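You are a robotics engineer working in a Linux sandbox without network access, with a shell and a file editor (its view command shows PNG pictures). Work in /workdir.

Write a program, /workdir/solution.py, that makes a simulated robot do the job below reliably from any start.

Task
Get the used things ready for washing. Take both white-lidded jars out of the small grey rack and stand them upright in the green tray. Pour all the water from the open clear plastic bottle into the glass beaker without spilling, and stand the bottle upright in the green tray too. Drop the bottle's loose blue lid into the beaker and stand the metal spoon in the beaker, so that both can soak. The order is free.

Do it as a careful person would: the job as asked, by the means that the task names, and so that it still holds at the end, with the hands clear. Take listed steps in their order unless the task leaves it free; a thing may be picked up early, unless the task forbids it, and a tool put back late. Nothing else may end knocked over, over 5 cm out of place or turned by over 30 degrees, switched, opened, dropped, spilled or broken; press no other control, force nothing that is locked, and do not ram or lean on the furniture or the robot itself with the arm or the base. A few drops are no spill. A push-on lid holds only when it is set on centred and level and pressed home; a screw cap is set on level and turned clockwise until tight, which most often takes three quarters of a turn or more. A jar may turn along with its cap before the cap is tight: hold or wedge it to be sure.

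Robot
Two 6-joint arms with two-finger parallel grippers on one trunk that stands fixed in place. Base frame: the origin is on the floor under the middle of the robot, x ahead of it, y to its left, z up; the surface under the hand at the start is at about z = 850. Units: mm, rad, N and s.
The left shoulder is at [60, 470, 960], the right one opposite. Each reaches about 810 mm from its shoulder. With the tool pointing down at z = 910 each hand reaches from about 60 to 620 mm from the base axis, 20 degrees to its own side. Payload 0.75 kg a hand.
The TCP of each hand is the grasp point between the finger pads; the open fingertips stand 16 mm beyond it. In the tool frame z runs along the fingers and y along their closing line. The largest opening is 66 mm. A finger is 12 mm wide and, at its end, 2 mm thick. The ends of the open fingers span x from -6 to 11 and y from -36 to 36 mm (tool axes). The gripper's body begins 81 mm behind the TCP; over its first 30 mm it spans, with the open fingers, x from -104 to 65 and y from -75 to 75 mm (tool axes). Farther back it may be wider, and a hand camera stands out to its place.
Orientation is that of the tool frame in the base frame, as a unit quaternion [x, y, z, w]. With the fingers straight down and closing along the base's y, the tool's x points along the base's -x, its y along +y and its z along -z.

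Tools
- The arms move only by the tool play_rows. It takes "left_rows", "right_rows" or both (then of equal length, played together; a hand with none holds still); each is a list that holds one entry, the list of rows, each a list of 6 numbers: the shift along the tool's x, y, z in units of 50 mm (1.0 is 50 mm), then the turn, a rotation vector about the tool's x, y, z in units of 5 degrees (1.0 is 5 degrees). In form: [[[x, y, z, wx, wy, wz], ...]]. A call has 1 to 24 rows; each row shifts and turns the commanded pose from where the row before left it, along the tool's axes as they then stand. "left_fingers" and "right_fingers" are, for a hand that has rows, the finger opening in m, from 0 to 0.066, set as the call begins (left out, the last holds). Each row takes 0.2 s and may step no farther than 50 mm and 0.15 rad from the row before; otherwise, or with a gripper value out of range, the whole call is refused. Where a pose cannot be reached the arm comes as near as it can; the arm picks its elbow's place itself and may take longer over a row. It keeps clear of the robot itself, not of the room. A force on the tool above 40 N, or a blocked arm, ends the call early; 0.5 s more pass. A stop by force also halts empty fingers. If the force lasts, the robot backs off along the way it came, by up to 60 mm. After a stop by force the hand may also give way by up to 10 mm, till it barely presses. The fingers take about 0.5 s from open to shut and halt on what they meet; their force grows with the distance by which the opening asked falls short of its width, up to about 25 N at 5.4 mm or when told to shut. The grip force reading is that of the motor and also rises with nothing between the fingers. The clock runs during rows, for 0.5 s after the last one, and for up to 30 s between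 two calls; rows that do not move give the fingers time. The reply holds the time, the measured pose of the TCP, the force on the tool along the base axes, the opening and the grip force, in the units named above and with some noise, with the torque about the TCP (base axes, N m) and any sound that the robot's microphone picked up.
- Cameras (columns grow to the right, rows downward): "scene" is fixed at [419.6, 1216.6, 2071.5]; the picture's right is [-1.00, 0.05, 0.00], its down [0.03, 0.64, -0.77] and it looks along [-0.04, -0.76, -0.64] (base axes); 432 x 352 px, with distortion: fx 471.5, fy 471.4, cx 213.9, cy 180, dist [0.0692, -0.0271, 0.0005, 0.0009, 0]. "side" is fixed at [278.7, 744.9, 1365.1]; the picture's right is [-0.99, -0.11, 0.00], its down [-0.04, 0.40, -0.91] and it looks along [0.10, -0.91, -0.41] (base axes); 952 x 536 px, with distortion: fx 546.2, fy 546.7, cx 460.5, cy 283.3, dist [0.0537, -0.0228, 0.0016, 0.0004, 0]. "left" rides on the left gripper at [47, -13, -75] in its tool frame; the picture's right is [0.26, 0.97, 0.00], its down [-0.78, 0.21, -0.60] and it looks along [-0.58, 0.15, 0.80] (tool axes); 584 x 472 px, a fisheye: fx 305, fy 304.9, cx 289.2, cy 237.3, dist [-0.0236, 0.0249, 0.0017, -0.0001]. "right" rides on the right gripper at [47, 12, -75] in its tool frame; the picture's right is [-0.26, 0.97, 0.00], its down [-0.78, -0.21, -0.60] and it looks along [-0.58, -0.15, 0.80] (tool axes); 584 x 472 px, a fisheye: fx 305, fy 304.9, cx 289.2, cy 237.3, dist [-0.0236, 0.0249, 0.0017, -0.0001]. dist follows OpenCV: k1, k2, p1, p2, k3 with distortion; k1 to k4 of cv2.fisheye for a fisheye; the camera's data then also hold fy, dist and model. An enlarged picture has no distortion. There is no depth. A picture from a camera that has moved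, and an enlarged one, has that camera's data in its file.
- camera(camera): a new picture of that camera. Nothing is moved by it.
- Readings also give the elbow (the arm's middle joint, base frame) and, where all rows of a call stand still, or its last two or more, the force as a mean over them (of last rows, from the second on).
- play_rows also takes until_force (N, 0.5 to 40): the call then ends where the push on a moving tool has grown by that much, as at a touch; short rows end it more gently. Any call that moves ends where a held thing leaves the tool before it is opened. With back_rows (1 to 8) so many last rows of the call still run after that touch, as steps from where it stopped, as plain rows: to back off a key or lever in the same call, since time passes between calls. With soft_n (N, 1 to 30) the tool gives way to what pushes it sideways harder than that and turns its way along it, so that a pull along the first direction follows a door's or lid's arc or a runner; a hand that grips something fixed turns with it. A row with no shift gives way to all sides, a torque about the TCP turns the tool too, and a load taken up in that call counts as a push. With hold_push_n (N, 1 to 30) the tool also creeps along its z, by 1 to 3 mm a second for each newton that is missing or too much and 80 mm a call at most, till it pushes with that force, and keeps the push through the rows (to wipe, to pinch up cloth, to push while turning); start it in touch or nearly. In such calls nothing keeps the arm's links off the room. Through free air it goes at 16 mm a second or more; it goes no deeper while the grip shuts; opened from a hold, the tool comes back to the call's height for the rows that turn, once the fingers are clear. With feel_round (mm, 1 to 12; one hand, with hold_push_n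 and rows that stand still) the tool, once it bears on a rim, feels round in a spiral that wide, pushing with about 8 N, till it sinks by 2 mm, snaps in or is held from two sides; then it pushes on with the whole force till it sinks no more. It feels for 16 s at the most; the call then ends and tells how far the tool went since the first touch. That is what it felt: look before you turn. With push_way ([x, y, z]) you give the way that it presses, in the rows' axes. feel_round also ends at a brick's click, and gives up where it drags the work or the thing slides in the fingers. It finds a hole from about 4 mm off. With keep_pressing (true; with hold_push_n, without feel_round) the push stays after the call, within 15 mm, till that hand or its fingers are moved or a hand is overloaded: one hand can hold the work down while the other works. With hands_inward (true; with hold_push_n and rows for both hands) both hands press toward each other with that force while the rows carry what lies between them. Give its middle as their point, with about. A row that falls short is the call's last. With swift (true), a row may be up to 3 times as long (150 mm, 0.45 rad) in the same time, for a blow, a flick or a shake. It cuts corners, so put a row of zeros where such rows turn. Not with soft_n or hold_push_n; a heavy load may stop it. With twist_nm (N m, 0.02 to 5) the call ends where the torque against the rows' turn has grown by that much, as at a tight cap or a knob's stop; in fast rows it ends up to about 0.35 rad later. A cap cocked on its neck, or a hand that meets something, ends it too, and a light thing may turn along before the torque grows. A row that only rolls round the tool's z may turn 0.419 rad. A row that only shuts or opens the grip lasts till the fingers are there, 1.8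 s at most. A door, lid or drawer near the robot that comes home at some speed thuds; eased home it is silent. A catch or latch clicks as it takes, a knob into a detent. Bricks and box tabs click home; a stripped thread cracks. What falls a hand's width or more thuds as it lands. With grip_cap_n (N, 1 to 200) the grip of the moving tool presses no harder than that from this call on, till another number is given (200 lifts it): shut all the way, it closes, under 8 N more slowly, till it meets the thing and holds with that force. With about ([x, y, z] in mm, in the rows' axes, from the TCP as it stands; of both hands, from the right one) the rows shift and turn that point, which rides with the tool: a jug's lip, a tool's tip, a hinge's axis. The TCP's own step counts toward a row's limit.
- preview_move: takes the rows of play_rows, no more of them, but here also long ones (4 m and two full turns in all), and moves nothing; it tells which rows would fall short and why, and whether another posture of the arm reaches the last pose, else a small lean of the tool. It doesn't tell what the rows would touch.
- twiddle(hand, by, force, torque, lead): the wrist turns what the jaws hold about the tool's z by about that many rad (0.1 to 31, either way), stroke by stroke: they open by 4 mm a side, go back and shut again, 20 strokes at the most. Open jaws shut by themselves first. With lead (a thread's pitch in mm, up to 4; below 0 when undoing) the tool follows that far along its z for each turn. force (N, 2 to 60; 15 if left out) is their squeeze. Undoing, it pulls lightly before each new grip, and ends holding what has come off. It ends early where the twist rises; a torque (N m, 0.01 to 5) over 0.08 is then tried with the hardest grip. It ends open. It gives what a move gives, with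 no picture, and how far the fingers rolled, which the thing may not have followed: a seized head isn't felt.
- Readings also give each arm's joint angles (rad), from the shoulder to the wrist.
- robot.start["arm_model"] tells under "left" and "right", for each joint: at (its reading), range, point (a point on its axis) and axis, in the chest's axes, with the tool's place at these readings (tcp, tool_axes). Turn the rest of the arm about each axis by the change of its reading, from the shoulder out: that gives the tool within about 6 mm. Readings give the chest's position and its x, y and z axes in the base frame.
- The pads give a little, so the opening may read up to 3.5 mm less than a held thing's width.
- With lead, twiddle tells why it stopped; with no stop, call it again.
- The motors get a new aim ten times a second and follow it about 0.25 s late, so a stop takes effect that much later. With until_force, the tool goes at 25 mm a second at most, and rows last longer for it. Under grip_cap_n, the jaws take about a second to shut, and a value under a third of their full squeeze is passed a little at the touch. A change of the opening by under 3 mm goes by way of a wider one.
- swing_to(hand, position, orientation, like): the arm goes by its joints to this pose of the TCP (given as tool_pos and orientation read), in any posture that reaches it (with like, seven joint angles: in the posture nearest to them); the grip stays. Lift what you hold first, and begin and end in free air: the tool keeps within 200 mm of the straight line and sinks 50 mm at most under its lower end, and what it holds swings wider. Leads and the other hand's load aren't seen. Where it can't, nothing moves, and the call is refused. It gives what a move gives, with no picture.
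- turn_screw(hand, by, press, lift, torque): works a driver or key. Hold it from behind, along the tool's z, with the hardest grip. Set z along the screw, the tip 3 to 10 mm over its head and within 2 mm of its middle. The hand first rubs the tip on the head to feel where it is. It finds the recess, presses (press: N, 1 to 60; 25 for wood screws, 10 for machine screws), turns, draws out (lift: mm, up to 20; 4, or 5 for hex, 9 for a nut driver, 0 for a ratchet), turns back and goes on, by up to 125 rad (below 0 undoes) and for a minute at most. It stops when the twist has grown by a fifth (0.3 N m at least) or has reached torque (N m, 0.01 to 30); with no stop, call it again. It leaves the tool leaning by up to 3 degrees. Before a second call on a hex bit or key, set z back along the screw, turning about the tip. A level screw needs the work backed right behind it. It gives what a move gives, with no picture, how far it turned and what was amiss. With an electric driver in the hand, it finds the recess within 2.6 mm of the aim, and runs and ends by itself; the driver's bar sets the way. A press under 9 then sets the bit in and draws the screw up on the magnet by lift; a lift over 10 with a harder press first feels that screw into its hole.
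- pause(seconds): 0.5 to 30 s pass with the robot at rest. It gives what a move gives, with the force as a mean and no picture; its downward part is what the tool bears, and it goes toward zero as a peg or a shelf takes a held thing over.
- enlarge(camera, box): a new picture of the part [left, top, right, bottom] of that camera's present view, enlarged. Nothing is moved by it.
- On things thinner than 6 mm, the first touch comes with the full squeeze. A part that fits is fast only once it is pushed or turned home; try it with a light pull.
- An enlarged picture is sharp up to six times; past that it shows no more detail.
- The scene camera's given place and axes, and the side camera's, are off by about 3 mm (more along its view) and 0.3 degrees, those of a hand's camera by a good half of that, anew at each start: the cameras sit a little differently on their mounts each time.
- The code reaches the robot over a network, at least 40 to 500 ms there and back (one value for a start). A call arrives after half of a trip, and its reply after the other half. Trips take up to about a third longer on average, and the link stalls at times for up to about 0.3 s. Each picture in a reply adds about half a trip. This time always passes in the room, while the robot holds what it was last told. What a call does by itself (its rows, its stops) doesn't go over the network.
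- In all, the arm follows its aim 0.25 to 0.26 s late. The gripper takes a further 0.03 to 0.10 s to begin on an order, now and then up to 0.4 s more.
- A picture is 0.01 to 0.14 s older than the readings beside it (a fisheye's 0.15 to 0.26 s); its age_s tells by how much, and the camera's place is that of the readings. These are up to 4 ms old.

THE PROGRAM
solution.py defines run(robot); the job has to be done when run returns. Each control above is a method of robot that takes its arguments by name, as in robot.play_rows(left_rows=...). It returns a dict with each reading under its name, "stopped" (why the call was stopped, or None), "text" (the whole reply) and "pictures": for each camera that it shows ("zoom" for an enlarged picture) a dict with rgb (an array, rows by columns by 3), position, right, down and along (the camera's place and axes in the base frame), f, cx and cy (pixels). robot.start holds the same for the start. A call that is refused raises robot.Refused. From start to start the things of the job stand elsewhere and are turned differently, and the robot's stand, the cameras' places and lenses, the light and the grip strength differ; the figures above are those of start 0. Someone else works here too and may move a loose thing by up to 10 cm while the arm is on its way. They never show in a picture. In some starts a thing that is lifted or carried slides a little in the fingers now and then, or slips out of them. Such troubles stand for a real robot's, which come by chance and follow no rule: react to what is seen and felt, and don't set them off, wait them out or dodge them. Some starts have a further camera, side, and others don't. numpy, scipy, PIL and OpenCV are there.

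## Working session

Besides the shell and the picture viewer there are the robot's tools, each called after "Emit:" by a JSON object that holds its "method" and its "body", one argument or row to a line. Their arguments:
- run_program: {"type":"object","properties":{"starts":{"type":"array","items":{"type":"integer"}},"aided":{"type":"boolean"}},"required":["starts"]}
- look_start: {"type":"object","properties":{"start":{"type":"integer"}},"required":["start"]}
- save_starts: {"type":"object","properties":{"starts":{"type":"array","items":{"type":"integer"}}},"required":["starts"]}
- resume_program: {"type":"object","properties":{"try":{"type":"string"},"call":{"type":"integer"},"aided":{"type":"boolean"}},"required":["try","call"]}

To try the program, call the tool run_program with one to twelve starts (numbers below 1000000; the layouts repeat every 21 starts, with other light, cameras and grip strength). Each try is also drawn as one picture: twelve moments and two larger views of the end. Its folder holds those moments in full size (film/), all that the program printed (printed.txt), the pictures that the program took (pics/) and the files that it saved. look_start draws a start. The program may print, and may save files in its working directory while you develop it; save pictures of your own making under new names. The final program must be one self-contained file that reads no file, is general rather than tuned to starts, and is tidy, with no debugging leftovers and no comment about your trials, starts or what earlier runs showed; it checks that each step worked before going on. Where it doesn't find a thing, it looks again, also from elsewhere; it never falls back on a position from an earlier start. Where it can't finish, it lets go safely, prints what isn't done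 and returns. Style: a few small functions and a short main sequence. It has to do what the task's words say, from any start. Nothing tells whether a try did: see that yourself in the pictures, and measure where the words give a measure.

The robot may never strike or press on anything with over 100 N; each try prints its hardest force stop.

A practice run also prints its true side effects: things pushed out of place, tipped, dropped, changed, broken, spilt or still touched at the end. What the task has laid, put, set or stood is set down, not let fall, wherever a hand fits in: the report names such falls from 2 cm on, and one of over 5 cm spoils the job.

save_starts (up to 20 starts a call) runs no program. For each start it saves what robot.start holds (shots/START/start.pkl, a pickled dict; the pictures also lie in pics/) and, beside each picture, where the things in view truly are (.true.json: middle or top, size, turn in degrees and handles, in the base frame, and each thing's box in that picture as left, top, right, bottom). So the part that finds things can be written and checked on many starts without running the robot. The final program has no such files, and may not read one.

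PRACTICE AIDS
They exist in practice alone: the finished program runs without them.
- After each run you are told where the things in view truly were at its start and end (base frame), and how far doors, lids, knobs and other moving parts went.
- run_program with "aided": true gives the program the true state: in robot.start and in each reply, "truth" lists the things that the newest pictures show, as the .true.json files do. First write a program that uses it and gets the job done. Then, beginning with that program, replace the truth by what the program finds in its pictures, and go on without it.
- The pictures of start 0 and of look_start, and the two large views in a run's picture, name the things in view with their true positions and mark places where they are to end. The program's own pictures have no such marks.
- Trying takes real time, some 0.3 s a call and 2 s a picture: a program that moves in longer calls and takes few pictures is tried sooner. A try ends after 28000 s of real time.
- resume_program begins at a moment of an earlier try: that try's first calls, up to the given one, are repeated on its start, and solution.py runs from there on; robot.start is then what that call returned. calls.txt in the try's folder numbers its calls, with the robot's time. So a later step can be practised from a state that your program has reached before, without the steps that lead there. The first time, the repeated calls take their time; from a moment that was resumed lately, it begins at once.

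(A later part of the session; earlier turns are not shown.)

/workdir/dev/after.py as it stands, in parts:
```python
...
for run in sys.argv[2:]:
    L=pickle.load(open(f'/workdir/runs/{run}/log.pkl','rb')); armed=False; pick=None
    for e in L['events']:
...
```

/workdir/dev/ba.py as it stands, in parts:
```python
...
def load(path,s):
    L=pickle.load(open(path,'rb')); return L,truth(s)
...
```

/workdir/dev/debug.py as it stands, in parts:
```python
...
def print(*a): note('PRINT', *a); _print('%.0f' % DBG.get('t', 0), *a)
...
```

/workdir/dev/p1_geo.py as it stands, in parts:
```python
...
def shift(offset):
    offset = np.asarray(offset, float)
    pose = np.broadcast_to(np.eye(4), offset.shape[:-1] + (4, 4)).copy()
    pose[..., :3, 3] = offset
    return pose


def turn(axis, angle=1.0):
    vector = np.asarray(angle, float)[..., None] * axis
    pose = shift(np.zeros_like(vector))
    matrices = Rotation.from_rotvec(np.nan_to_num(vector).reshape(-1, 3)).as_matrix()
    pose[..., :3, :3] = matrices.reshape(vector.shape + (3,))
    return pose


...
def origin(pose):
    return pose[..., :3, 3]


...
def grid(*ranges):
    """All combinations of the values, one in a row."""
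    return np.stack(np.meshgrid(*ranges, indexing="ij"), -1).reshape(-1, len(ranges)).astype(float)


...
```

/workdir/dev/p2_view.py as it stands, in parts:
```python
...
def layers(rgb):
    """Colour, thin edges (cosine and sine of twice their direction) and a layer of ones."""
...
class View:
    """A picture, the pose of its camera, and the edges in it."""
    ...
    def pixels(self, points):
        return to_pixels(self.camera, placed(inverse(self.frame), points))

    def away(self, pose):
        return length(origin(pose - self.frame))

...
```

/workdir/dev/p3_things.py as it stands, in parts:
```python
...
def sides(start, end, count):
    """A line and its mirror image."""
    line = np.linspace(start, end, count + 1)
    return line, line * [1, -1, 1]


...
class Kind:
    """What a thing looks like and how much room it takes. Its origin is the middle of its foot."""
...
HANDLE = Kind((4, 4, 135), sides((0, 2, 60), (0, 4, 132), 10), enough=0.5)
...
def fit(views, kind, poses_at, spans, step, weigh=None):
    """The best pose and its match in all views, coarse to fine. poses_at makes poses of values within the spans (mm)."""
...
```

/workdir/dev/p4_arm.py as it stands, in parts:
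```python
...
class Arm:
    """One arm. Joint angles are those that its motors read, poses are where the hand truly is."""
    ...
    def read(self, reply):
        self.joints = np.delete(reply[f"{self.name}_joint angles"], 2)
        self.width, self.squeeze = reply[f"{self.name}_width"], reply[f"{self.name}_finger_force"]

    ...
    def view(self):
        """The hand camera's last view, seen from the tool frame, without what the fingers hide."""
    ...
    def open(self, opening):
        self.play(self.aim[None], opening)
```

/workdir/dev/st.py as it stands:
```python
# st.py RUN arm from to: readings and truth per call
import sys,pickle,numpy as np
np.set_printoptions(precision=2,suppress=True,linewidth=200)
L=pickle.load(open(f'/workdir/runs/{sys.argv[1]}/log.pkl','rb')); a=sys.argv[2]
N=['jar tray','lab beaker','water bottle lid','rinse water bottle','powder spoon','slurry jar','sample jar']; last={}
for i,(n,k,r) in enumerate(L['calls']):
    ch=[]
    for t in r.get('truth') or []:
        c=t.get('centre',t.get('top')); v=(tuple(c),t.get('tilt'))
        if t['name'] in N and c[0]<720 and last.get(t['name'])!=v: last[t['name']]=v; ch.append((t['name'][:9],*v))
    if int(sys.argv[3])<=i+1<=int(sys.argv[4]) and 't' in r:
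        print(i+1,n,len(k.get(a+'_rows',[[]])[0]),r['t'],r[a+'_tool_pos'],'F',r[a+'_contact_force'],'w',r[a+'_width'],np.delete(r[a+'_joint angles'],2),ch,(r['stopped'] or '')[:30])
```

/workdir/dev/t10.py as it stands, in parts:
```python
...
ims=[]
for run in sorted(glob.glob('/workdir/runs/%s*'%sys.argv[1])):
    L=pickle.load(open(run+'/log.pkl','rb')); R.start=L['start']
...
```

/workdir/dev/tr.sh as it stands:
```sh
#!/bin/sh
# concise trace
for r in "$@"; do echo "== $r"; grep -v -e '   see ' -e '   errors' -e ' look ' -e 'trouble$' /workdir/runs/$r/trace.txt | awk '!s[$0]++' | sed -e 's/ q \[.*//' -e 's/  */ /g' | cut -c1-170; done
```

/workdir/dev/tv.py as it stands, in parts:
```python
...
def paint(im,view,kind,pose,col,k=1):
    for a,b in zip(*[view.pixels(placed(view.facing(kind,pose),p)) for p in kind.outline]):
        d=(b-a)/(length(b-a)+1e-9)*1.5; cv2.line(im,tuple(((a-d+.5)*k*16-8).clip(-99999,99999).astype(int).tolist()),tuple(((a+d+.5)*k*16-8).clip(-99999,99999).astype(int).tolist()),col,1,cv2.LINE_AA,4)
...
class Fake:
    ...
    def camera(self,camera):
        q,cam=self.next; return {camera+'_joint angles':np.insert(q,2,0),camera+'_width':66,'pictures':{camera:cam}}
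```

```bash
cd /workdir/dev; python3 st.py 013_start44 left 155 168; awk '$1>329 && $1<351' ../runs/013_start44/trace.txt | cut -c1-170; cat look1.py | head -30; ls ../runs/013_start44/film
```

```text
155 pause 0 327.0 [454.3, 91.0, 1008.5] F [-13.6, 14.5, -6.2] w 36.7 [ 0.75  0.5   1.04  0.05  1.34 -0.1 ] [('jar tray', (630.0, 159.0, 854.0), None), ('water bot', (459.0, 85.0, 995.0), 0), ('jar tray', (630.0, 159.0, 864.0), 0)] 
158 play_rows 8 330.9 [454.5, 90.9, 961.8] F [-7.0, 5.9, -0.1] w 36.7 [ 0.75  0.51  1.18  0.05  1.19 -0.1 ] [('jar tray', (630.0, 159.0, 854.0), None), ('water bot', (459.0, 85.0, 948.0), 0), ('jar tray', (630.0, 159.0, 864.0), 0)] 
159 play_rows 1 331.9 [454.3, 91.0, 956.2] F [-8.2, 7.0, -0.3] w 36.7 [ 0.75  0.52  1.18  0.05  1.19 -0.1 ] [('jar tray', (630.0, 159.0, 854.0), None), ('water bot', (458.0, 86.0, 943.0), 1), ('jar tray', (630.0, 159.0, 864.0), 0)] 
160 play_rows 1 338.0 [455.4, 91.1, 956.2] F [5.3, -4.5, 3.4] w 49.7 [ 0.75  0.52  1.18  0.05  1.19 -0.1 ] [('lab beake', (456.0, 89.0, 898.0), 0), ('jar tray', (630.0, 159.0, 854.0), None), ('water bot', (462.0, 84.0, 894.0), 2), ('jar tray', (630.0, 159.0, 864.0), 0)] 
161 play_rows 10 340.8 [441.5, 103.6, 1050.8] F [1.1, -2.0, -10.8] w 49.7 [ 0.74  0.44  1.    0.05  1.45 -0.1 ] [('lab beake', (443.0, 101.0, 992.0), 0), ('jar tray', (630.0, 159.0, 854.0), None), ('water bot', (450.0, 95.0, 988.0), 1), ('jar tray', (630.0, 159.0, 864.0), 0)] 
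162 play_rows 1 346.5 [441.6, 104.0, 1054.3] F [3.7, -5.2, -7.0] w 49.7 [ 0.74  0.44  1.    0.05  1.45 -0.1 ] [('lab beake', (443.0, 101.0, 995.0), 0), ('jar tray', (630.0, 159.0, 854.0), None), ('jar tray', (630.0, 159.0, 864.0), 0)] 
163 play_rows 6 348.6 [390.6, 162.8, 1088.5] F [15.0, -13.6, 5.1] w 50.0 [ 0.72  0.13  1.35  0.06  1.39 -0.13] [('lab beake', (393.0, 160.0, 1029.0), 2), ('jar tray', (630.0, 159.0, 854.0), None), ('water bot', (400.0, 153.0, 1025.0), 1), ('jar tray', (630.0, 159.0, 864.0), 0)] 
164 pause 0 349.9 [389.8, 163.5, 1089.2] F [13.3, -12.9, 5.1] w 50.0 [ 0.72  0.12  1.35  0.06  1.38 -0.13] [('lab beake', (393.0, 160.0, 1030.0), 2), ('jar tray', (630.0, 159.0, 854.0), None), ('water bot', (399.0, 153.0, 1026.0), 1), ('jar tray', (630.0, 159.0, 864.0), 0)] 
166 play_rows 24 356.4 [198.1, 646.2, 1089.9] F [2.1, 2.1, -10.3] w 50.0 [-0.94 -0.39  1.87  0.04  1.74 -0.01] [('lab beake', (185.0, 633.0, 1034.0), 19), ('jar tray', (630.0, 159.0, 854.0), None), ('water bot', (183.0, 634.0, 994.0), 19)] 
167 play_rows 13 359.8 [80.7, 806.7, 1149.6] F [-1.7, -13.4, -12.2] w 50.4 [-1.52 -0.03  1.3   0.03  1.87  0.04] [('lab beake', (77.0, 793.0, 1092.0), 15), ('water bot', (77.0, 796.0, 1051.0), 15)] 
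168 swing_to 0 360.7 [80.3, 806.8, 1149.8] F [0.9, -7.0, -8.3] w 50.4 [-1.52 -0.03  1.3   0.03  1.87  0.04] [('water bot', (76.0, 796.0, 1052.0), 15)] 
330.9 drop lid call 158 at [454.   92.7 966.3] miss [ 0.1 -0.6 -5.2] rot 0.1 w 36.7 F [-7.0, 5.9, -0.1] q [ 0.7  0.5  1.2  0.1  1.2 -0.1]
338.0   TRUE moved call 160 water bottle lid [458.  86. 943.] -> [462.  84. 894.] tilt 2
348.6 look left call 165 [ 391.1  164.8 1087.5] held None
349.9   see tray 0.50 d419 lat 1.9 dep -1.9 
349.9   see rack 0.00 d392 lat 15.8 dep 9.0 
349.9   see beaker 0.21 d322 lat 17.5 dep -19.8 
349.9   see first jar 0.63 d420 lat 3.1 dep -18.0 
349.9   see second jar 0.70 d388 lat 1.6 dep -8.3 
349.9   seek beaker 0.32 d327 lat 28.5 dep -15.1 [443.9 119.  852. ]
349.9   errors [ 0.5  0.1  0.  -1.8 -0.3  1.2] [-1.7  1.4 -0.1  0.4  1.1 -1.5]
# look1.py RUN CALL... : hand pictures with the fitted outlines (red) and the map's (cyan)
import sys,pickle,cv2,numpy as np
from tv import *
KK={'tray':TRAY,'rack':RACK,'beaker':BEAKER,'lid':LID,'bottle':BOTTLE,'spoon':SPOON,'first jar':JAR,'second jar':JAR}
L=pickle.load(open(f'/workdir/runs/{sys.argv[1]}/log.pkl','rb')); ims=[]; k=1.5
for n in map(int,sys.argv[2:]):
    cam=list(L['calls'][n-1][2]['pictures'].values())[0]; v=View(cam,layers(cam['rgb']))
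    im=cv2.resize(np.ascontiguousarray(cam['rgb'][...,::-1]),None,fx=k,fy=k,interpolation=cv2.INTER_CUBIC)
    last={e[2]:e for e in L['events'] if e[0] in('  see','  seek') and e[1]==n}
    for e in last.values(): v.frame=e[5]; paint(im,v,KK[e[2]],e[4],(0,0,255),k)
    im=np.ascontiguousarray(im[::-1,::-1]); cv2.putText(im,'%d '%n+' '.join('%s %.2f'%(e[2][:4],e[3]) for e in last.values()),(3,14),0,0.5,(0,255,255),1); ims.append(im)
if len(ims)>1 and len(ims)%2: ims.append(ims[0]*0)
cv2.imwrite('out.png',np.vstack([np.hstack(ims[i:i+2]) for i in range(0,len(ims),2)]))
00_0s.png
01_64s.png
02_93s.png
03_140s.png
04_216s.png
05_269s.png
06_390s.png
07_487s.png
08_675s.png
09_933s.png
10_1035s.png
11_1172s.png
```

View /workdir/runs/013_start44/film.png

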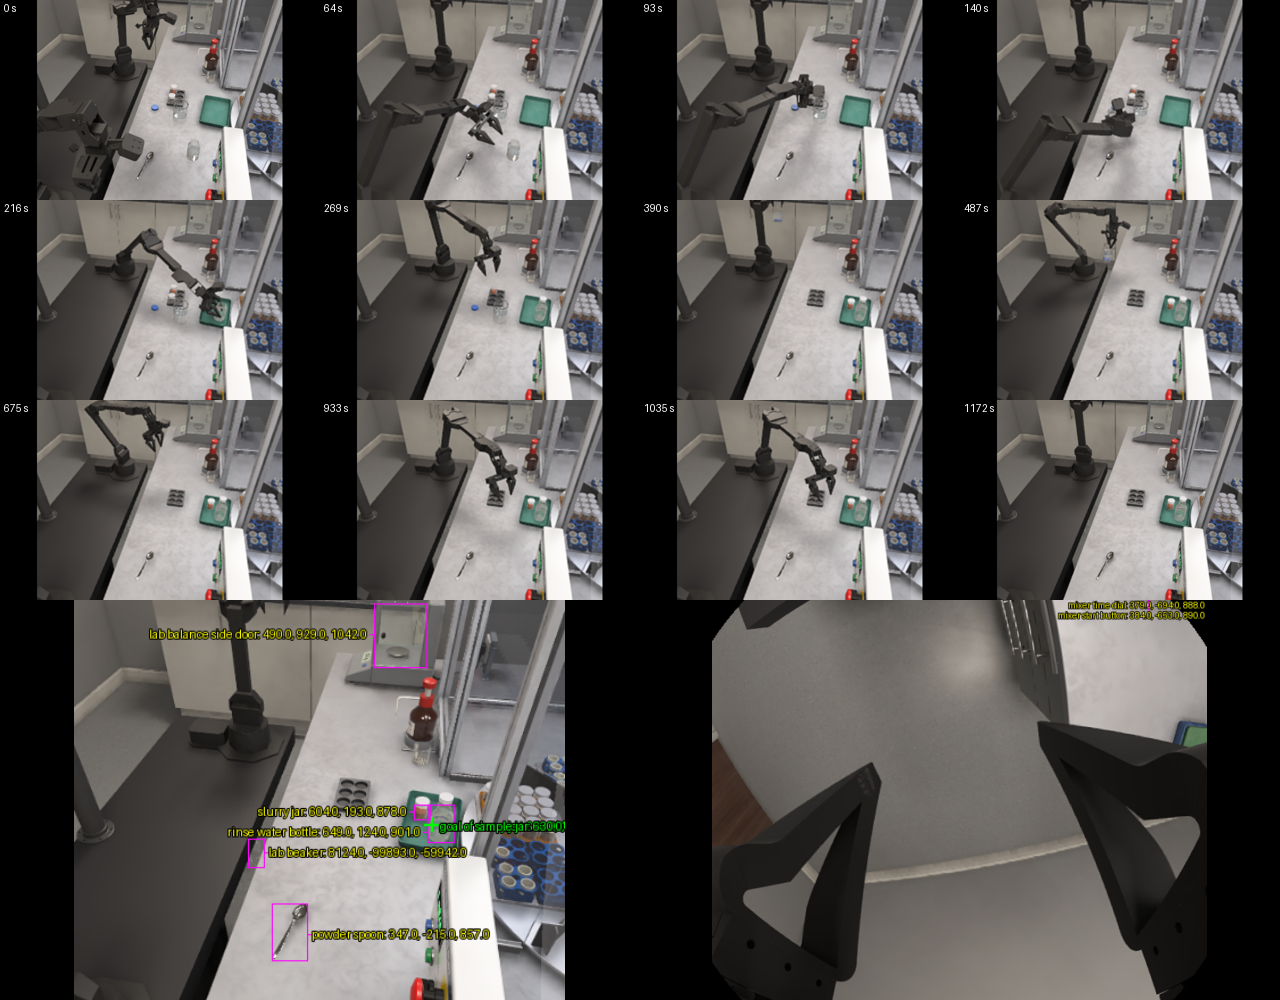

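```bash
cd /workdir/dev; for s in 35 30 33 41 42 43 45 46 47 48 49; do sh tr.sh 013_start$s | grep -E '^==|drop lid|plan spoon|close|grasp spoon|in hand spoon|dip spoon|handle|moved.*(beaker|spoon)|Trouble' | uniq | cut -c1-140| head -22; done
```

```text
== 013_start35
292.4 drop lid call 152 at [336.8 -78.2 966.4] miss [-1.1 0.3 -5.1] rot 0.9 w 36.5 F [4.4, -6.5, 7.7]
297.3 TRUE moved call 155 lab beaker [347. -86. 897.] -> [344. -79. 897.] tilt 0
301.8 plan spoon right cost 7.1 pitch 56 h 15 flip 1
327.3 close call 170 0.65 [-1. 0.2 0. ]
328.6 grasp spoon call 171 at [ 360.6 -398.5 865.2] miss [0.3 0.4 0.8] rot 0.4 w 6.0 F [-3.8, 0.6, 3.8]
330.8 in hand spoon call 172 [-0.1 0.3 0.3] tilt off -0 w 5.8 z 901.0
350.0 dip spoon call 181 at [341.1 -84. 963.6] miss [-0.6 0.6 1.6] rot 0.5 w 5.8 F [0.6, 3.6, 6.5]
360.3 handle [np.float64(0.85), np.float64(0.85)]
365.3 handle [np.float64(0.64), np.float64(0.52)]
== 013_start30
266.7 drop lid call 134 at [339.3 46.9 966.3] miss [-1. -0.5 -0.9] rot 0.2 w 36.7 F [-0.9, -1.1, 5.8]
276.1 plan spoon right cost 7.6 pitch 78 h 15 flip 1
305.1 plan spoon right cost 7.3 pitch 78 h 15 flip 1
316.8 TRUE moved call 156 powder spoon [ 358. -301. 857.] -> [ 306. -378. 857.] tilt 18
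319.0 close call 159 0.01 [6.5 3.1 0. ]
319.0 grasp spoon call 159 at [ 330.9 -309.7 865.1] miss [ 0.7 -0.7 1.8] rot 0.4 w 35.6 F [-1.5, -0.8, 15.5]
324.0 PRINT Trouble: the fingers missed the spoon
335.8 plan spoon right cost 8.3 pitch 78 h 15 flip 1
359.9 close call 181 0.42 [ 5.8 -0.9 0. ]
361.8 grasp spoon call 182 at [ 279.8 -380.6 865.1] miss [-0.8 -2. 2.2] rot 0.4 w 6.5 F [-1.0, -1.7, 12.6]
363.9 TRUE moved call 183 powder spoon [ 307. -379. 857.] -> [ 307. -376. 899.] tilt 16
363.9 in hand spoon call 183 [0.3 1.3 1.6] tilt off 16 w 6.5 z 899.0
367.1 TRUE moved call 184 powder spoon [ 307. -376. 899.] -> [ 307. -276. 857.] tilt 18
367.1 in hand spoon call 184 [128.8 -52.6 97.9] tilt off 9 w 0.0 z 857.0
367.1 PRINT Trouble: the spoon slipped out of the fingers
428.2 plan spoon right cost 7.2 pitch 78 h 15 flip 1
442.1 close call 217 0.43 [-0.9 0.6 0. ]
443.7 TRUE moved call 218 powder spoon [ 307. -276. 857.] -> [ 307. -273. 857.] tilt 19
443.7 grasp spoon call 218 at [ 281.9 -284.4 865.1] miss [-3.4 2.4 2.8] rot 0.6 w 6.5 F [1.6, -0.8, 6.6]
445.9 TRUE moved call 219 powder spoon [ 307. -273. 857.] -> [ 311. -275. 901.] tilt 19
445.9 in hand spoon call 219 [-1.1 0.9 2.1] tilt off 19 w 6.5 z 901.0
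== 013_start33
326.0 drop lid call 165 at [456.6 -92.6 966.4] miss [-2.4 -2.9 -6.5] rot 1.1 w 36.4 F [0.6, 0.7, 6.2]
335.2 TRUE moved call 168 lab beaker [458. -90. 898.] -> [454. -96. 897.] tilt 0
339.3 plan spoon right cost 7.4 pitch 78 h 15 flip 1
352.8 close call 180 0.60 [ 5.9 -3.2 0. ]
354.5 grasp spoon call 181 at [ 306.6 -389.5 865.1] miss [-1.4 0. 2.7] rot 0.2 w 6.8 F [0.1, -0.5, 7.9]
356.5 in hand spoon call 182 [-0.7 0.2 3.1] tilt off -0 w 6.8 z 900.0
375.9 dip spoon call 191 at [460.1 -84.6 967.9] miss [-0.3 -0.2 -2.5] rot 0.6 w 6.8 F [1.9, 0.8, 5.5]
390.3 handle [np.float64(0.87), np.float64(0.87)]
394.7 handle [np.float64(0.45), np.float64(0.45)]
400.1 handle [np.float64(0.91), np.float64(0.41)]
405.4 handle [np.float64(0.8), np.float64(0.71)]
== 013_start41
278.3 drop lid call 138 at [345.5 -98.5 966.4] miss [0.8 1.7 2. ] rot 0.3 w 36.7 F [1.0, 2.3, 6.9]
287.9 plan spoon right cost 7.2 pitch 78 h 15 flip 1
299.5 close call 153 0.70 [-1.5 1.1 0. ]
300.8 grasp spoon call 154 at [ 440.9 -197.4 865.1] miss [ 0.1 -0.5 1.2] rot 0.4 w 6.5 F [-0.6, -0.1, 8.5]
302.8 in hand spoon call 155 [-0.5 -1.8 0.7] tilt off 3 w 6.5 z 900.0
318.1 dip spoon call 163 at [348.3 -90.5 967.9] miss [ 0.5 -1. -2.7] rot 0.5 w 6.5 F [2.6, 1.9, 5.8]
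329.6 handle [np.float64(0.86), np.float64(0.86)]
334.8 handle [np.float64(0.36), np.float64(0.31)]
339.9 handle [np.float64(0.86), np.float64(0.35)]
344.8 handle [np.float64(0.46), np.float64(0.34)]
344.8 PRINT Trouble: the spoon is not seen in the beaker
457.4 PRINT Trouble: the spoon is not to be seen
565.8 PRINT Trouble: the spoon is not to be seen
677.0 PRINT Trouble: the spoon is not to be seen
== 013_start42
294.2 drop lid call 143 at [350.1 28.1 966.3] miss [-0.6 -1.3 -1.2] rot 0.5 w 36.6 F [1.7, -3.0, 6.0]
303.5 plan spoon right cost 6.8 pitch 56 h 15 flip 1
336.7 close call 163 0.61 [ 0.4 -0.6 0. ]
338.3 grasp spoon call 164 at [ 291.6 -177.7 865.2] miss [0.4 0.2 0.1] rot 0.3 w 5.8 F [-3.2, -6.6, 6.5]
340.4 in hand spoon call 165 [-0.9 0.7 -0.8] tilt off 0 w 5.8 z 900.0
355.6 dip spoon call 173 at [352.2 25. 963.6] miss [-1.1 2.1 -0.1] rot 0.4 w 5.8 F [1.0, 2.1, 6.1]
365.9 handle [np.float64(0.83), np.float64(0.83)]
371.0 handle [np.float64(0.67), np.float64(0.67)]
== 013_start43
319.6 drop lid call 170 at [401.1 18.1 966.4] miss [0.8 0.5 0.4] rot 0.1 w 37.2 F [0.9, -4.2, 7.7]
327.9 plan spoon right cost 6.8 pitch 56 h 15 flip 1
353.2 close call 189 0.67 [-0.4 -0.1 0. ]
354.4 grasp spoon call 190 at [ 396.1 -256.1 865.2] miss [ 0.2 0.1 -0.3] rot 0.6 w 6.0 F [-4.7, -2.1, 5.3]
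356.4 in hand spoon call 191 [ 0.8 0.7 -0.8] tilt off 1 w 6.0 z 901.0
372.0 dip spoon call 201 at [407.8 14. 963.6] miss [-0.8 0.2 -2.5] rot 0.3 w 6.0 F [1.9, 3.9, 7.0]
383.5 handle [np.float64(0.88), np.float64(0.88)]
388.2 handle [np.float64(0.83), np.float64(0.71)]
== 013_start45
317.2 drop lid call 172 at [371.4 -68.4 966.4] miss [ 0.9 0.9 -0.3] rot 0.3 w 36.4 F [2.9, 2.9, 7.1]
325.8 plan spoon right cost 6.7 pitch 56 h 15 flip 1
337.0 close call 187 0.71 [-1.6 1. 0. ]
338.1 grasp spoon call 188 at [ 365.9 -348.3 865.2] miss [ 1.9 -1.2 -0.3] rot 0.4 w 5.9 F [-9.3, -4.1, 5.3]
340.1 in hand spoon call 189 [ 2.1 -0. 1. ] tilt off 5 w 5.9 z 903.0
354.1 dip spoon call 198 at [377.1 -62. 963.6] miss [ 0.4 -0.1 -0. ] rot 0.1 w 5.9 F [1.9, 1.7, 6.0]
364.0 handle [np.float64(0.81), np.float64(0.81)]
368.2 handle [np.float64(0.52), np.float64(0.45)]
373.1 handle [np.float64(0.84), np.float64(0.52)]
== 013_start46
251.5 drop lid call 139 at [310.8 -41. 966.4] miss [-0.5 1.6 -1.5] rot 0.5 w 36.6 F [1.1, -4.8, 7.7]
256.3 TRUE moved call 142 lab beaker [310. -52. 897.] -> [308. -46. 897.] tilt 0
260.3 plan spoon right cost 9.3 pitch 90 h 14 flip 1
290.0 close call 158 0.70 [ 0.5 -0.2 0. ]
291.2 grasp spoon call 159 at [ 291.2 -155.6 864. ] miss [ 1.8 -1.2 1.3] rot 0.3 w 6.5 F [1.0, 1.0, 6.3]
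293.2 in hand spoon call 160 [-1.3 1. 1.5] tilt off 1 w 6.5 z 900.0
310.7 dip spoon call 172 at [312.1 -45.2 968.4] miss [-0.7 1.4 -2.1] rot 0.7 w 6.5 F [3.9, 2.7, 4.5]
323.4 handle [np.float64(0.79), np.float64(0.79)]
328.3 handle [np.float64(0.36), np.float64(0.33)]
333.4 handle [np.float64(0.77), np.float64(0.3)]
337.9 handle [np.float64(0.51), np.float64(0.38)]
337.9 PRINT Trouble: the spoon is not seen in the beaker
449.4 PRINT Trouble: the spoon is not to be seen
558.0 PRINT Trouble: the spoon is not to be seen
667.4 PRINT Trouble: the spoon is not to be seen
== 013_start47
270.8 drop lid call 146 at [443.7 -55.7 966.4] miss [0. 0.4 1.4] rot 0.3 w 36.6 F [1.4, 1.3, 6.5]
275.1 TRUE moved call 149 lab beaker [444. -51. 897.] -> [441. -53. 897.] tilt 0
279.1 plan spoon right cost 7.1 pitch 78 h 15 flip 1
288.2 TRUE moved call 158 powder spoon [ 399. -274. 857.] -> [ 445. -236. 857.] tilt 13
290.0 close call 161 0.05 [-2. 4.6 0. ]
290.0 grasp spoon call 161 at [ 375.7 -279.1 865.1] miss [-1.6 1. 4.3] rot 0.5 w 35.5 F [-0.7, -1.2, 4.3]
293.6 PRINT Trouble: the fingers missed the spoon
304.5 plan spoon right cost 7.5 pitch 67 h 15 flip 1
329.6 close call 184 0.52 [-4.1 0.4 0. ]
330.8 TRUE moved call 185 powder spoon [ 445. -236. 857.] -> [ 447. -241. 857.] tilt 11
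330.8 grasp spoon call 185 at [ 428.1 -240.5 865.5] miss [-0.3 -3.4 3.9] rot 0.7 w 6.1 F [-0.7, -2.0, 7.6]
332.8 TRUE moved call 186 powder spoon [ 447. -241. 857.] -> [ 448. -238. 897.] tilt 11
332.8 in hand spoon call 186 [ 1.5 -1.2 3.9] tilt off 11 w 6.1 z 897.0
342.4 in hand spoon call 190 [1.7 1.2 0.5] tilt off -4 w 6.1 z 1032.0
350.5 in hand spoon call 198 [4.3 1.9 1.6] tilt off 1 w 6.1 z 937.0
350.5 dip spoon call 198 at [448.3 -49.5 964.9] miss [ 1.5 1. -3.3] rot 0.5 w 6.1 F [2.4, 0.9, 4.8]
365.1 handle [np.float64(0.82), np.float64(0.82)]
369.4 handle [np.float64(0.59), np.float64(0.59)]
== 013_start48
257.1 drop lid call 135 at [317.6 -54.3 966.4] miss [ 0. 0.2 -0.1] rot 0.3 w 36.7 F [1.7, -2.4, 6.5]
265.6 plan spoon right cost 7.4 pitch 78 h 15 flip 1
292.8 close call 154 0.71 [2.6 2.2 0. ]
294.1 TRUE moved call 155 powder spoon [ 338. -234. 857.] -> [ 336. -232. 857.] tilt 8
294.1 grasp spoon call 155 at [ 319.6 -258.2 865.1] miss [0.7 0.8 3.5] rot 0.5 w 6.5 F [1.0, -1.2, 7.2]
296.1 in hand spoon call 156 [2.1 1.2 2.6] tilt off 8 w 6.8 z 899.0
298.8 in hand spoon call 157 [2.7 1.2 1.6] tilt off 1 w 6.8 z 1061.0
313.1 dip spoon call 165 at [321.9 -58.9 967.9] miss [ 0.3 0.7 -2. ] rot 0.4 w 6.8 F [1.9, 2.1, 5.0]
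326.3 handle [np.float64(0.82), np.float64(0.82)]
331.3 handle [np.float64(0.34), np.float64(0.33)]
336.2 handle [np.float64(0.89), np.float64(0.32)]
340.9 handle [np.float64(0.58), np.float64(0.39)]
340.9 PRINT Trouble: the spoon is not seen in the beaker
452.0 PRINT Trouble: the spoon is not to be seen
559.5 PRINT Trouble: the spoon is not to be seen
669.0 PRINT Trouble: the spoon is not to be seen
== 013_start49
278.1 drop lid call 141 at [ 357.8 -112.4 966.3] miss [-0.4 0.8 -0.3] rot 0.1 w 36.6 F [0.6, 1.7, 6.9]
286.5 plan spoon right cost 6.5 pitch 45 h 14 flip 1
302.4 close call 157 0.74 [-0.2 2.8 0. ]
303.6 grasp spoon call 158 at [ 393.7 -372.2 864.3] miss [0.8 0.7 0.8] rot 0.4 w 5.9 F [-0.3, -1.1, 4.6]
305.6 in hand spoon call 159 [0.3 0.9 0. ] tilt off 1 w 5.9 z 901.0
323.2 dip spoon call 169 at [ 361.2 -107.7 964.8] miss [-1.2 -0.6 -3.6] rot 0.6 w 5.9 F [2.3, 1.8, 7.2]
332.6 handle [np.float64(0.8), np.float64(0.8)]
337.6 handle [np.float64(0.63), np.float64(0.51)]
```

```bash
cd /workdir/dev; cat > t11.py <<'EOF'
# views of the standing spoon
from tv import *
ims=[]
for run in sys.argv[1:]:
    L=pickle.load(open(f'/workdir/runs/{run}/log.pkl','rb'))
    i=[k for k,e in enumerate(L['events']) if e[0]=='dip'][-1]
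    looks=[e for e in L['events'][i:] if e[0]=='look'][:4]
    for e in looks:
        cam=list(L['calls'][e[1]-1][2]['pictures'].values())[0]; v=View(cam,layers(cam['rgb'])); v.frame=e[3]; B=e[4]['beaker']
        def leaning(u): return B @ shift(u[:, :2] @ [X, Y]) @ turn(u[:, 2:] @ [X, Y] / 100)
        P,sc=fit([v],HANDLE,leaning,(16,16,35,35),4.0)
        im=cam['rgb'].copy(); paint(im,v,HANDLE,P,(255,0,0)); im=np.ascontiguousarray(im[::-1,::-1]); cv2.putText(im,run[-7:]+' %.2f'%sc,(10,40),0,1.2,(255,255,0),2); ims.append(cv2.resize(im,None,fx=.7,fy=.7))
    while len(ims)%4: ims.append(ims[0]*0)
cv2.imwrite('out.png',np.vstack([np.hstack(ims[i:i+4]) for i in range(0,len(ims),4)])[...,::-1])
EOF
python3 t11.py 013_start41 013_start46 013_start48
```

```text
(no output)
```

View /workdir/dev/out.png

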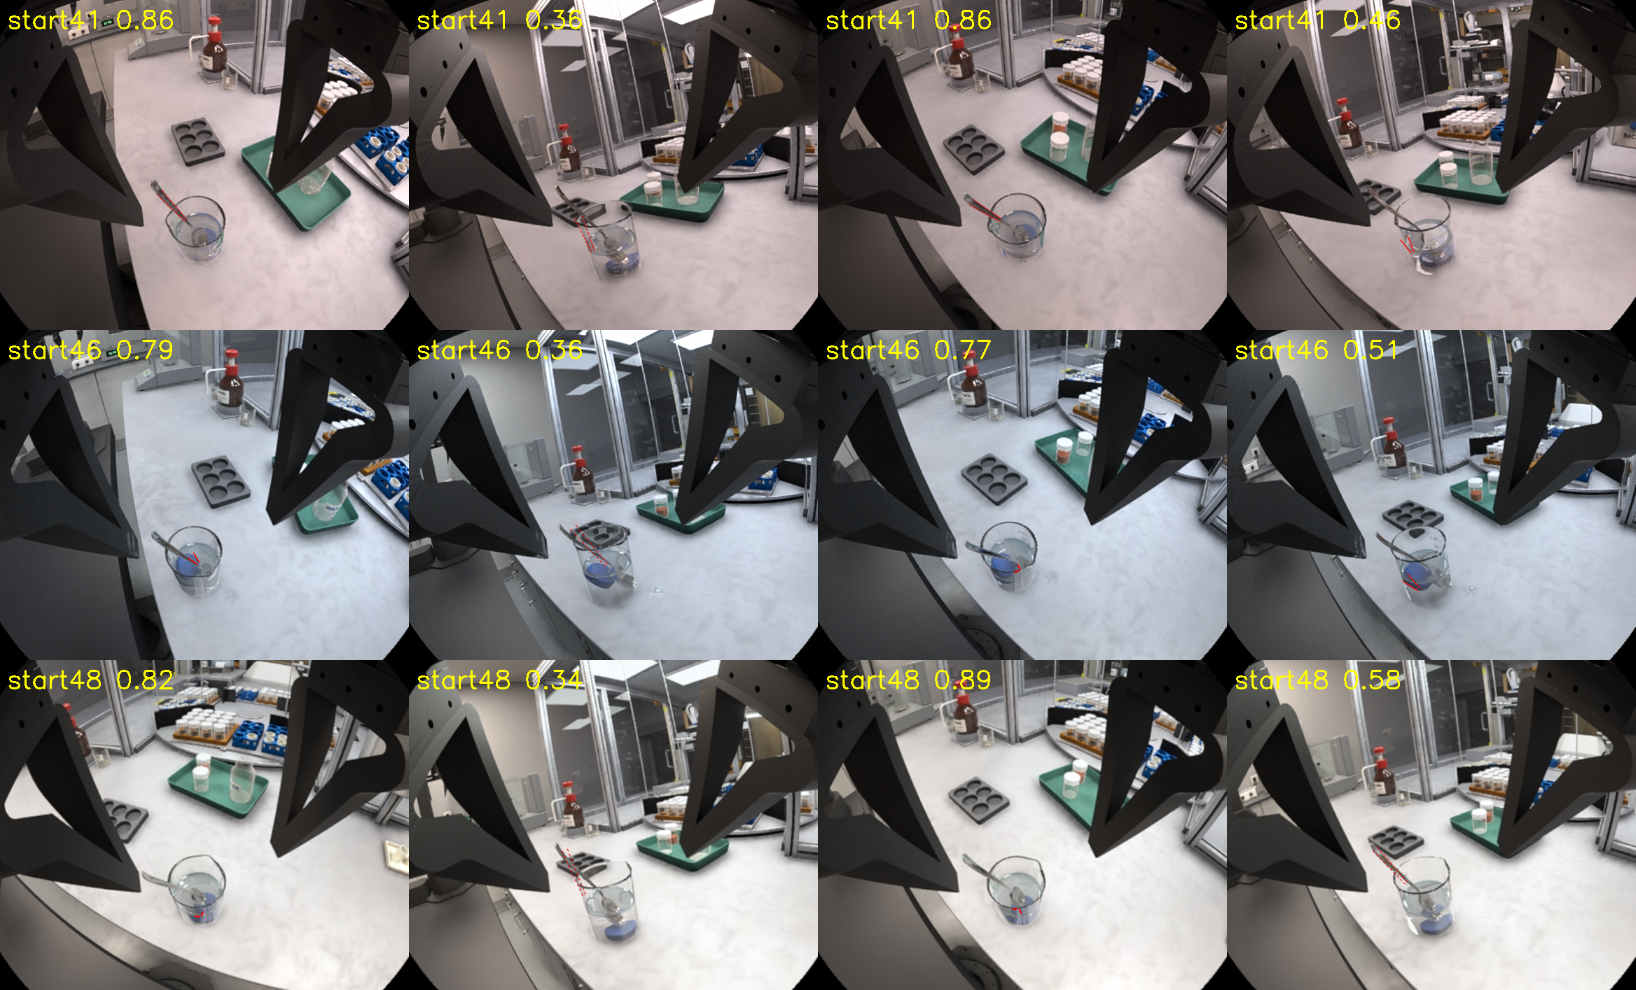

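```bash
cd /workdir/dev; cat > t11.py <<'EOF'
# views of the standing spoon
from tv import *
import time
class R: pass
H=Kind((4,4,40),sides((0,2.2,-25),(0,4,38),10))
def views_of(L,looks):
    R.start=L['start']; out=[]
    for e in looks:
        cam=list(L['calls'][e[1]-1][2]['pictures'].values())[0]
        arm=Arm(R,e[2]); arm.read(L['calls'][e[1]-2][2]); arm.camera=cam; v=arm.view(); v.frame=e[3]; out.append(v)
    return out
def test(vs,B):
    def leaning(u):
        return B @ turn(Z,u[:,0]/30) @ shift(np.outer(29+u[:,1],X)+94*Z) @ turn((u[:,2:]/50+[0,0.5]) @ [X,Y])
    return fit(vs,H,leaning,(95,4,14,14),4.0)
ims=[]
for run in sorted(glob.glob('/workdir/runs/%s*'%sys.argv[1])):
    L=pickle.load(open(run+'/log.pkl','rb'))
    i=[k for k,e in enumerate(L['events']) if e[0]=='dip']
    if not i: continue
    i=i[-1]; looks=[e for e in L['events'][i:] if e[0]=='look' and e[4]['beaker'] is not None][:4]; vs=views_of(L,looks); B=looks[0][4]['beaker']
    t0=time.time()
    pos=[test(vs[k:k+2],B) for k in range(len(vs)-1)]
    j=[k for k,e in enumerate(L['events']) if e[0]=='drop'][-1]
    neg=[e for e in L['events'][j:i] if e[0]=='look' and 'beaker' in e[7] and e[4]['beaker'] is not None]; nv=views_of(L,neg); nv=[v for v in nv if v.away(B)<380]
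    print(run[-11:],'pos',['%.2f'%p[1] for p in pos],'single',['%.2f'%test([v],B)[1] for v in vs],'neg',['%.2f'%test(nv[k:k+2],B)[1] for k in range(len(nv)-1)],['%.2f'%test([v],B)[1] for v in nv],'%.1fs'%(time.time()-t0))
    for v in vs[:2]:
        im=v.camera['rgb'].copy(); paint(im,v,H,pos[0][0],(255,0,0)) if pos else 0; c=v.pixels(origin(B)[None]+70*Z)[0].astype(int)
        im=np.pad(im,((100,100),(100,100),(0,0)))[c[1]:c[1]+200,c[0]:c[0]+200][::-1,::-1]; im=cv2.resize(im,None,fx=1.3,fy=1.3); cv2.putText(im,run[-7:],(10,20),0,.6,(255,255,0),1); ims.append(im)
while len(ims)%6: ims.append(ims[0]*0)
cv2.imwrite('out.png',np.vstack([np.hstack(ims[i:i+6]) for i in range(0,len(ims),6)])[...,::-1])
EOF
python3 t11.py 013
```

```text
013_start30 pos ['0.40', '0.31', '0.38'] single ['0.87', '0.49', '0.97', '0.77'] neg ['0.38', '0.33', '0.26', '0.30'] ['0.86', '0.86', '0.98', '0.88', '0.63'] 2.4s
013_start33 pos ['0.49', '0.48', '0.74'] single ['0.85', '0.49', '0.88', '0.80'] neg ['0.36'] ['0.91', '0.72'] 1.3s
013_start35 pos ['0.56'] single ['0.80', '0.59'] neg ['0.21'] ['0.88', '0.78'] 0.8s
013_start41 pos ['0.31', '0.32', '0.43'] single ['0.85', '0.61', '0.82', '0.90'] neg ['0.33'] ['0.92', '0.67'] 1.5s
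013_start42 pos ['0.56'] single ['0.95', '0.63'] neg ['0.30'] ['0.84', '0.70'] 0.9s
013_start43 pos ['0.71'] single ['0.85', '0.72'] neg ['0.32'] ['0.88', '0.83'] 0.8s
013_start45 pos ['0.48', '0.49'] single ['0.87', '0.49', '0.86'] neg ['0.28'] ['0.87', '0.85'] 1.1s
013_start46 pos ['0.41', '0.41', '0.51'] single ['0.89', '0.66', '0.99', '0.87'] neg ['0.18', '0.37'] ['0.99', '0.39', '0.71'] 1.7s
013_start47 pos ['0.62'] single ['0.92', '0.64'] neg ['0.35'] ['0.84', '0.90'] 0.9s
013_start48 pos ['0.37', '0.40', '0.53'] single ['0.83', '0.67', '0.84', '0.91'] neg ['0.24'] ['0.92', '0.71'] 1.4s
013_start49 pos ['0.51'] single ['0.88', '0.64'] neg ['0.32'] ['0.88', '0.86'] 0.8s
```

View /workdir/dev/out.png

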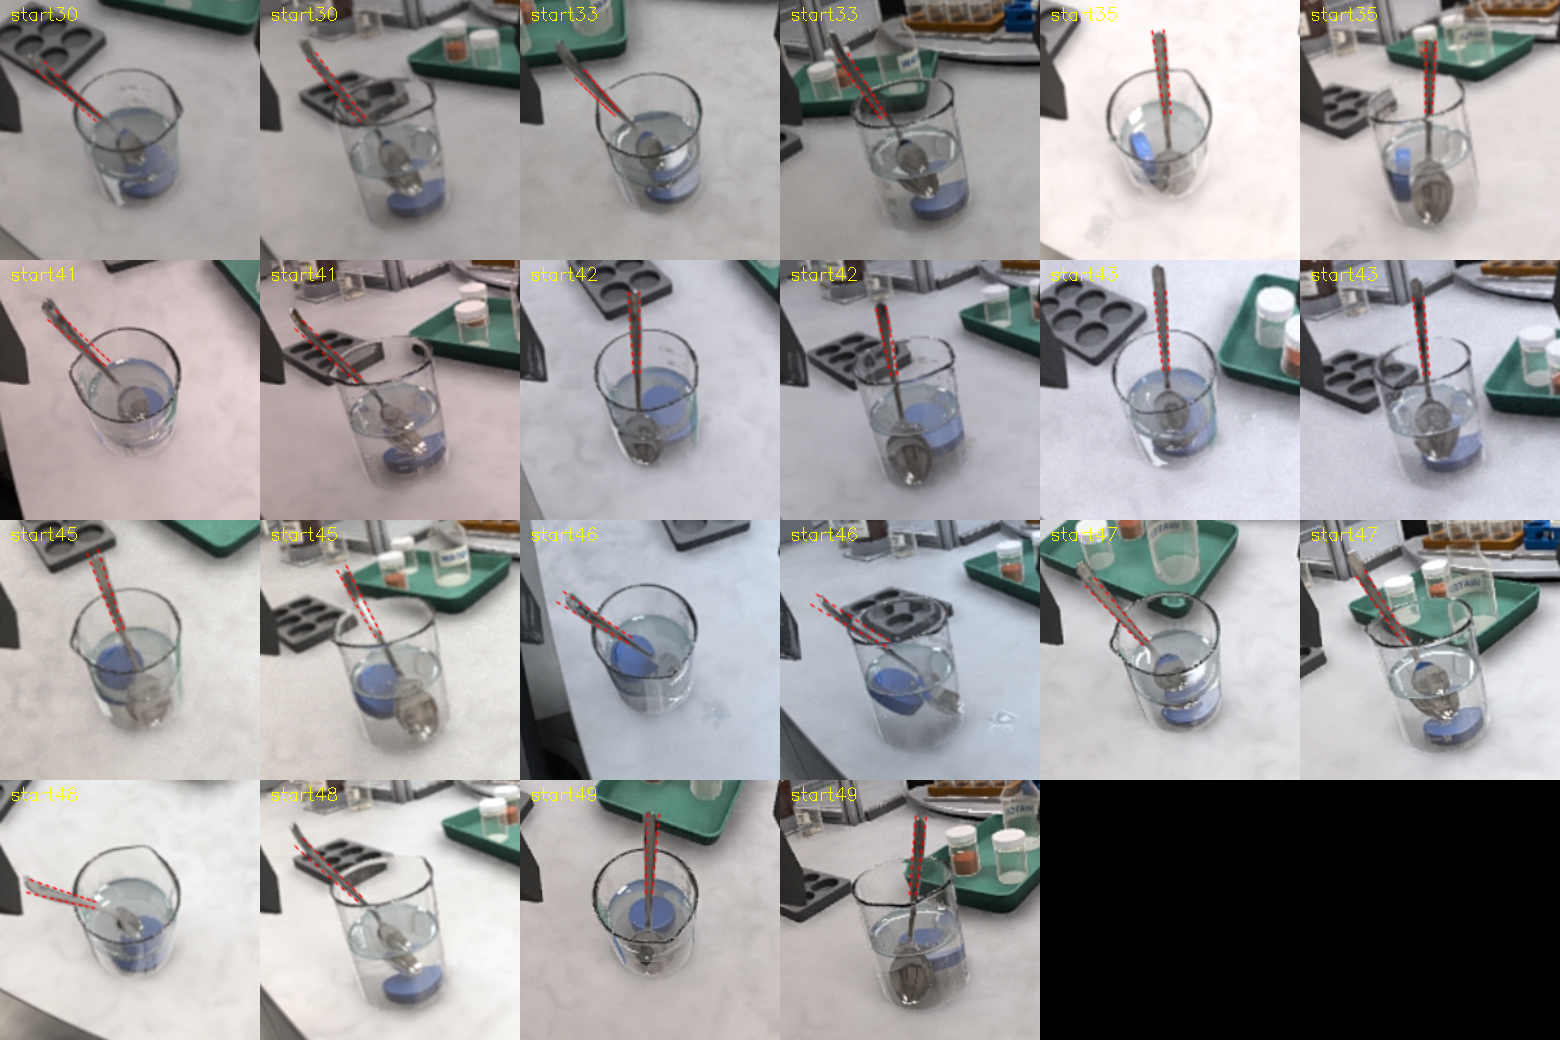

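```bash
cd /workdir/dev; cat > t12.py <<'EOF'
from tv import *
import time,tv
class R: pass
def views_of(L,looks):
    R.start=L['start']; out=[]
    for e in looks:
        cam=list(L['calls'][e[1]-1][2]['pictures'].values())[0]
        arm=Arm(R,e[2]); arm.read(L['calls'][e[1]-2][2]); arm.camera=cam; v=arm.view(); v.frame=e[3]; out.append(v)
    return out
def ridge(r,g,b):
    left,mid,right=np.split(np.log(g+20),3,-1)
    return np.tile(np.minimum(left,right)-mid>0.08,3)
SK=grid([0],(-7,0,7),np.linspace(-25,30,12))
KS={'wide':Kind((4,4,40),sides((0,2.2,-25),(0,4,38),10)),
'thin':Kind((4,4,40),sides((0,1.7,-30),(0,3,35),10)),
'thin+ridge':Kind((4,4,40),sides((0,1.7,-30),(0,3,35),10),skin=SK,tint=ridge),
'long':Kind((4,4,40),sides((0,1.5,-42),(0,3.2,35),12)),
'long+ridge':Kind((4,4,40),sides((0,1.5,-42),(0,3.2,35),12),skin=SK,tint=ridge)}
def test(vs,B,H):
    def leaning(u):
        return B @ turn(Z,u[:,0]/30) @ shift(np.outer(28+u[:,1],X)+94*Z) @ turn((u[:,2:]/50+[0,0.5]) @ [X,Y])
    return fit(vs,H,leaning,(95,6,14,14),4.0)[1]
P=[];N=[]
for run in sorted(glob.glob('/workdir/runs/013*')):
    L=pickle.load(open(run+'/log.pkl','rb'))
    i=[k for k,e in enumerate(L['events']) if e[0]=='dip']
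    if not i: continue
    i=i[-1]; looks=[e for e in L['events'][i:] if e[0]=='look' and e[4]['beaker'] is not None][:4]; vs=views_of(L,looks); B=looks[0][4]['beaker']
    j=[k for k,e in enumerate(L['events']) if e[0]=='drop'][-1]
    neg=[e for e in L['events'][j:i] if e[0]=='look' and 'beaker' in e[7] and e[4]['beaker'] is not None]; nv=views_of(L,neg); nv=[v for v in nv if v.away(B)<380]
    P+=[([vs[a],vs[b]],B,(a,b)) for a,b in combinations(range(len(vs)),2)]; N+=[(nv[k:k+2],B) for k in range(len(nv)-1)]
for n,H in KS.items():
    print(n,'neg',np.sort([test(v,B,H)*100 for v,B in N]).round())
    for pair in ((0,1),(0,3),(2,3),(0,2)): print('   ',pair,np.sort([test(v,B,H)*100 for v,B,p in P if p==pair]).round())
EOF
python3 t12.py
```

```text
wide neg [18. 21. 25. 26. 29. 30. 32. 32. 33. 33. 33. 34. 35. 36. 37.]
    (0, 1) [31. 36. 41. 43. 48. 51. 52. 56. 56. 62. 71.]
    (0, 3) [43. 49. 52. 61. 71.]
    (2, 3) [42. 43. 51. 53. 75.]
    (0, 2) [47. 48. 54. 55. 77. 78.]
thin neg [25. 27. 29. 29. 31. 32. 33. 35. 36. 36. 37. 38. 39. 40. 41.]
    (0, 1) [42. 43. 48. 48. 49. 50. 50. 51. 53. 56. 81.]
    (0, 3) [47. 57. 58. 76. 79.]
    (2, 3) [47. 60. 63. 74. 78.]
    (0, 2) [44. 52. 54. 54. 71. 79.]
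thin+ridge neg [21. 23. 24. 24. 25. 27. 27. 27. 30. 32. 32. 32. 34. 38. 40.]
    (0, 1) [31. 37. 38. 40. 48. 48. 48. 49. 51. 54. 81.]
    (0, 3) [47. 57. 58. 76. 79.]
    (2, 3) [47. 60. 61. 74. 78.]
    (0, 2) [44. 51. 54. 54. 71. 79.]
long neg [26. 27. 30. 30. 31. 32. 35. 36. 36. 36. 36. 38. 38. 40. 41.]
    (0, 1) [42. 43. 44. 46. 49. 49. 52. 54. 54. 56. 81.]
    (0, 3) [44. 56. 60. 67. 77.]
    (2, 3) [42. 53. 56. 69. 78.]
    (0, 2) [46. 50. 54. 60. 72. 74.]
long+ridge neg [21. 24. 24. 24. 25. 25. 26. 28. 29. 31. 32. 33. 36. 37. 39.]
    (0, 1) [30. 37. 37. 46. 46. 48. 49. 54. 54. 56. 81.]
    (0, 3) [44. 56. 60. 67. 75.]
    (2, 3) [51. 52. 56. 69. 78.]
    (0, 2) [43. 53. 54. 60. 72. 74.]
```

```bash
cd /workdir/dev; cat > t13.py <<'EOF'
# beaker surroundings after the pour and after the lid
from tv import *
ims=[]
for run in sorted(glob.glob('/workdir/runs/%s*'%sys.argv[1])):
    L=pickle.load(open(run+'/log.pkl','rb'))
    for tag in ('pour','drop'):
        i=[k for k,e in enumerate(L['events']) if e[0]==tag]
        if not i: continue
        e=[e for e in L['events'][i[-1]:] if e[0]=='look'][0]; B=e[4]['beaker']
        if B is None: ims.append(ims[0]*0); continue
        cam=list(L['calls'][e[1]-1][2]['pictures'].values())[0]; v=View(cam,layers(cam['rgb'])); v.frame=e[3]
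        c=v.pixels(origin(B)[None]+30*Z)[0].astype(int)
        im=np.pad(cam['rgb'],((100,100),(100,100),(0,0)))[c[1]:c[1]+200,c[0]:c[0]+200][::-1,::-1]; im=cv2.resize(im,None,fx=1.3,fy=1.3); cv2.putText(im,run[-7:]+tag,(10,20),0,.6,(255,0,0),1); ims.append(im)
while len(ims)%6: ims.append(ims[0]*0)
cv2.imwrite('out.png',np.vstack([np.hstack(ims[i:i+6]) for i in range(0,len(ims),6)])[...,::-1])
EOF
python3 t13.py 013
```

```text
(no output)
```

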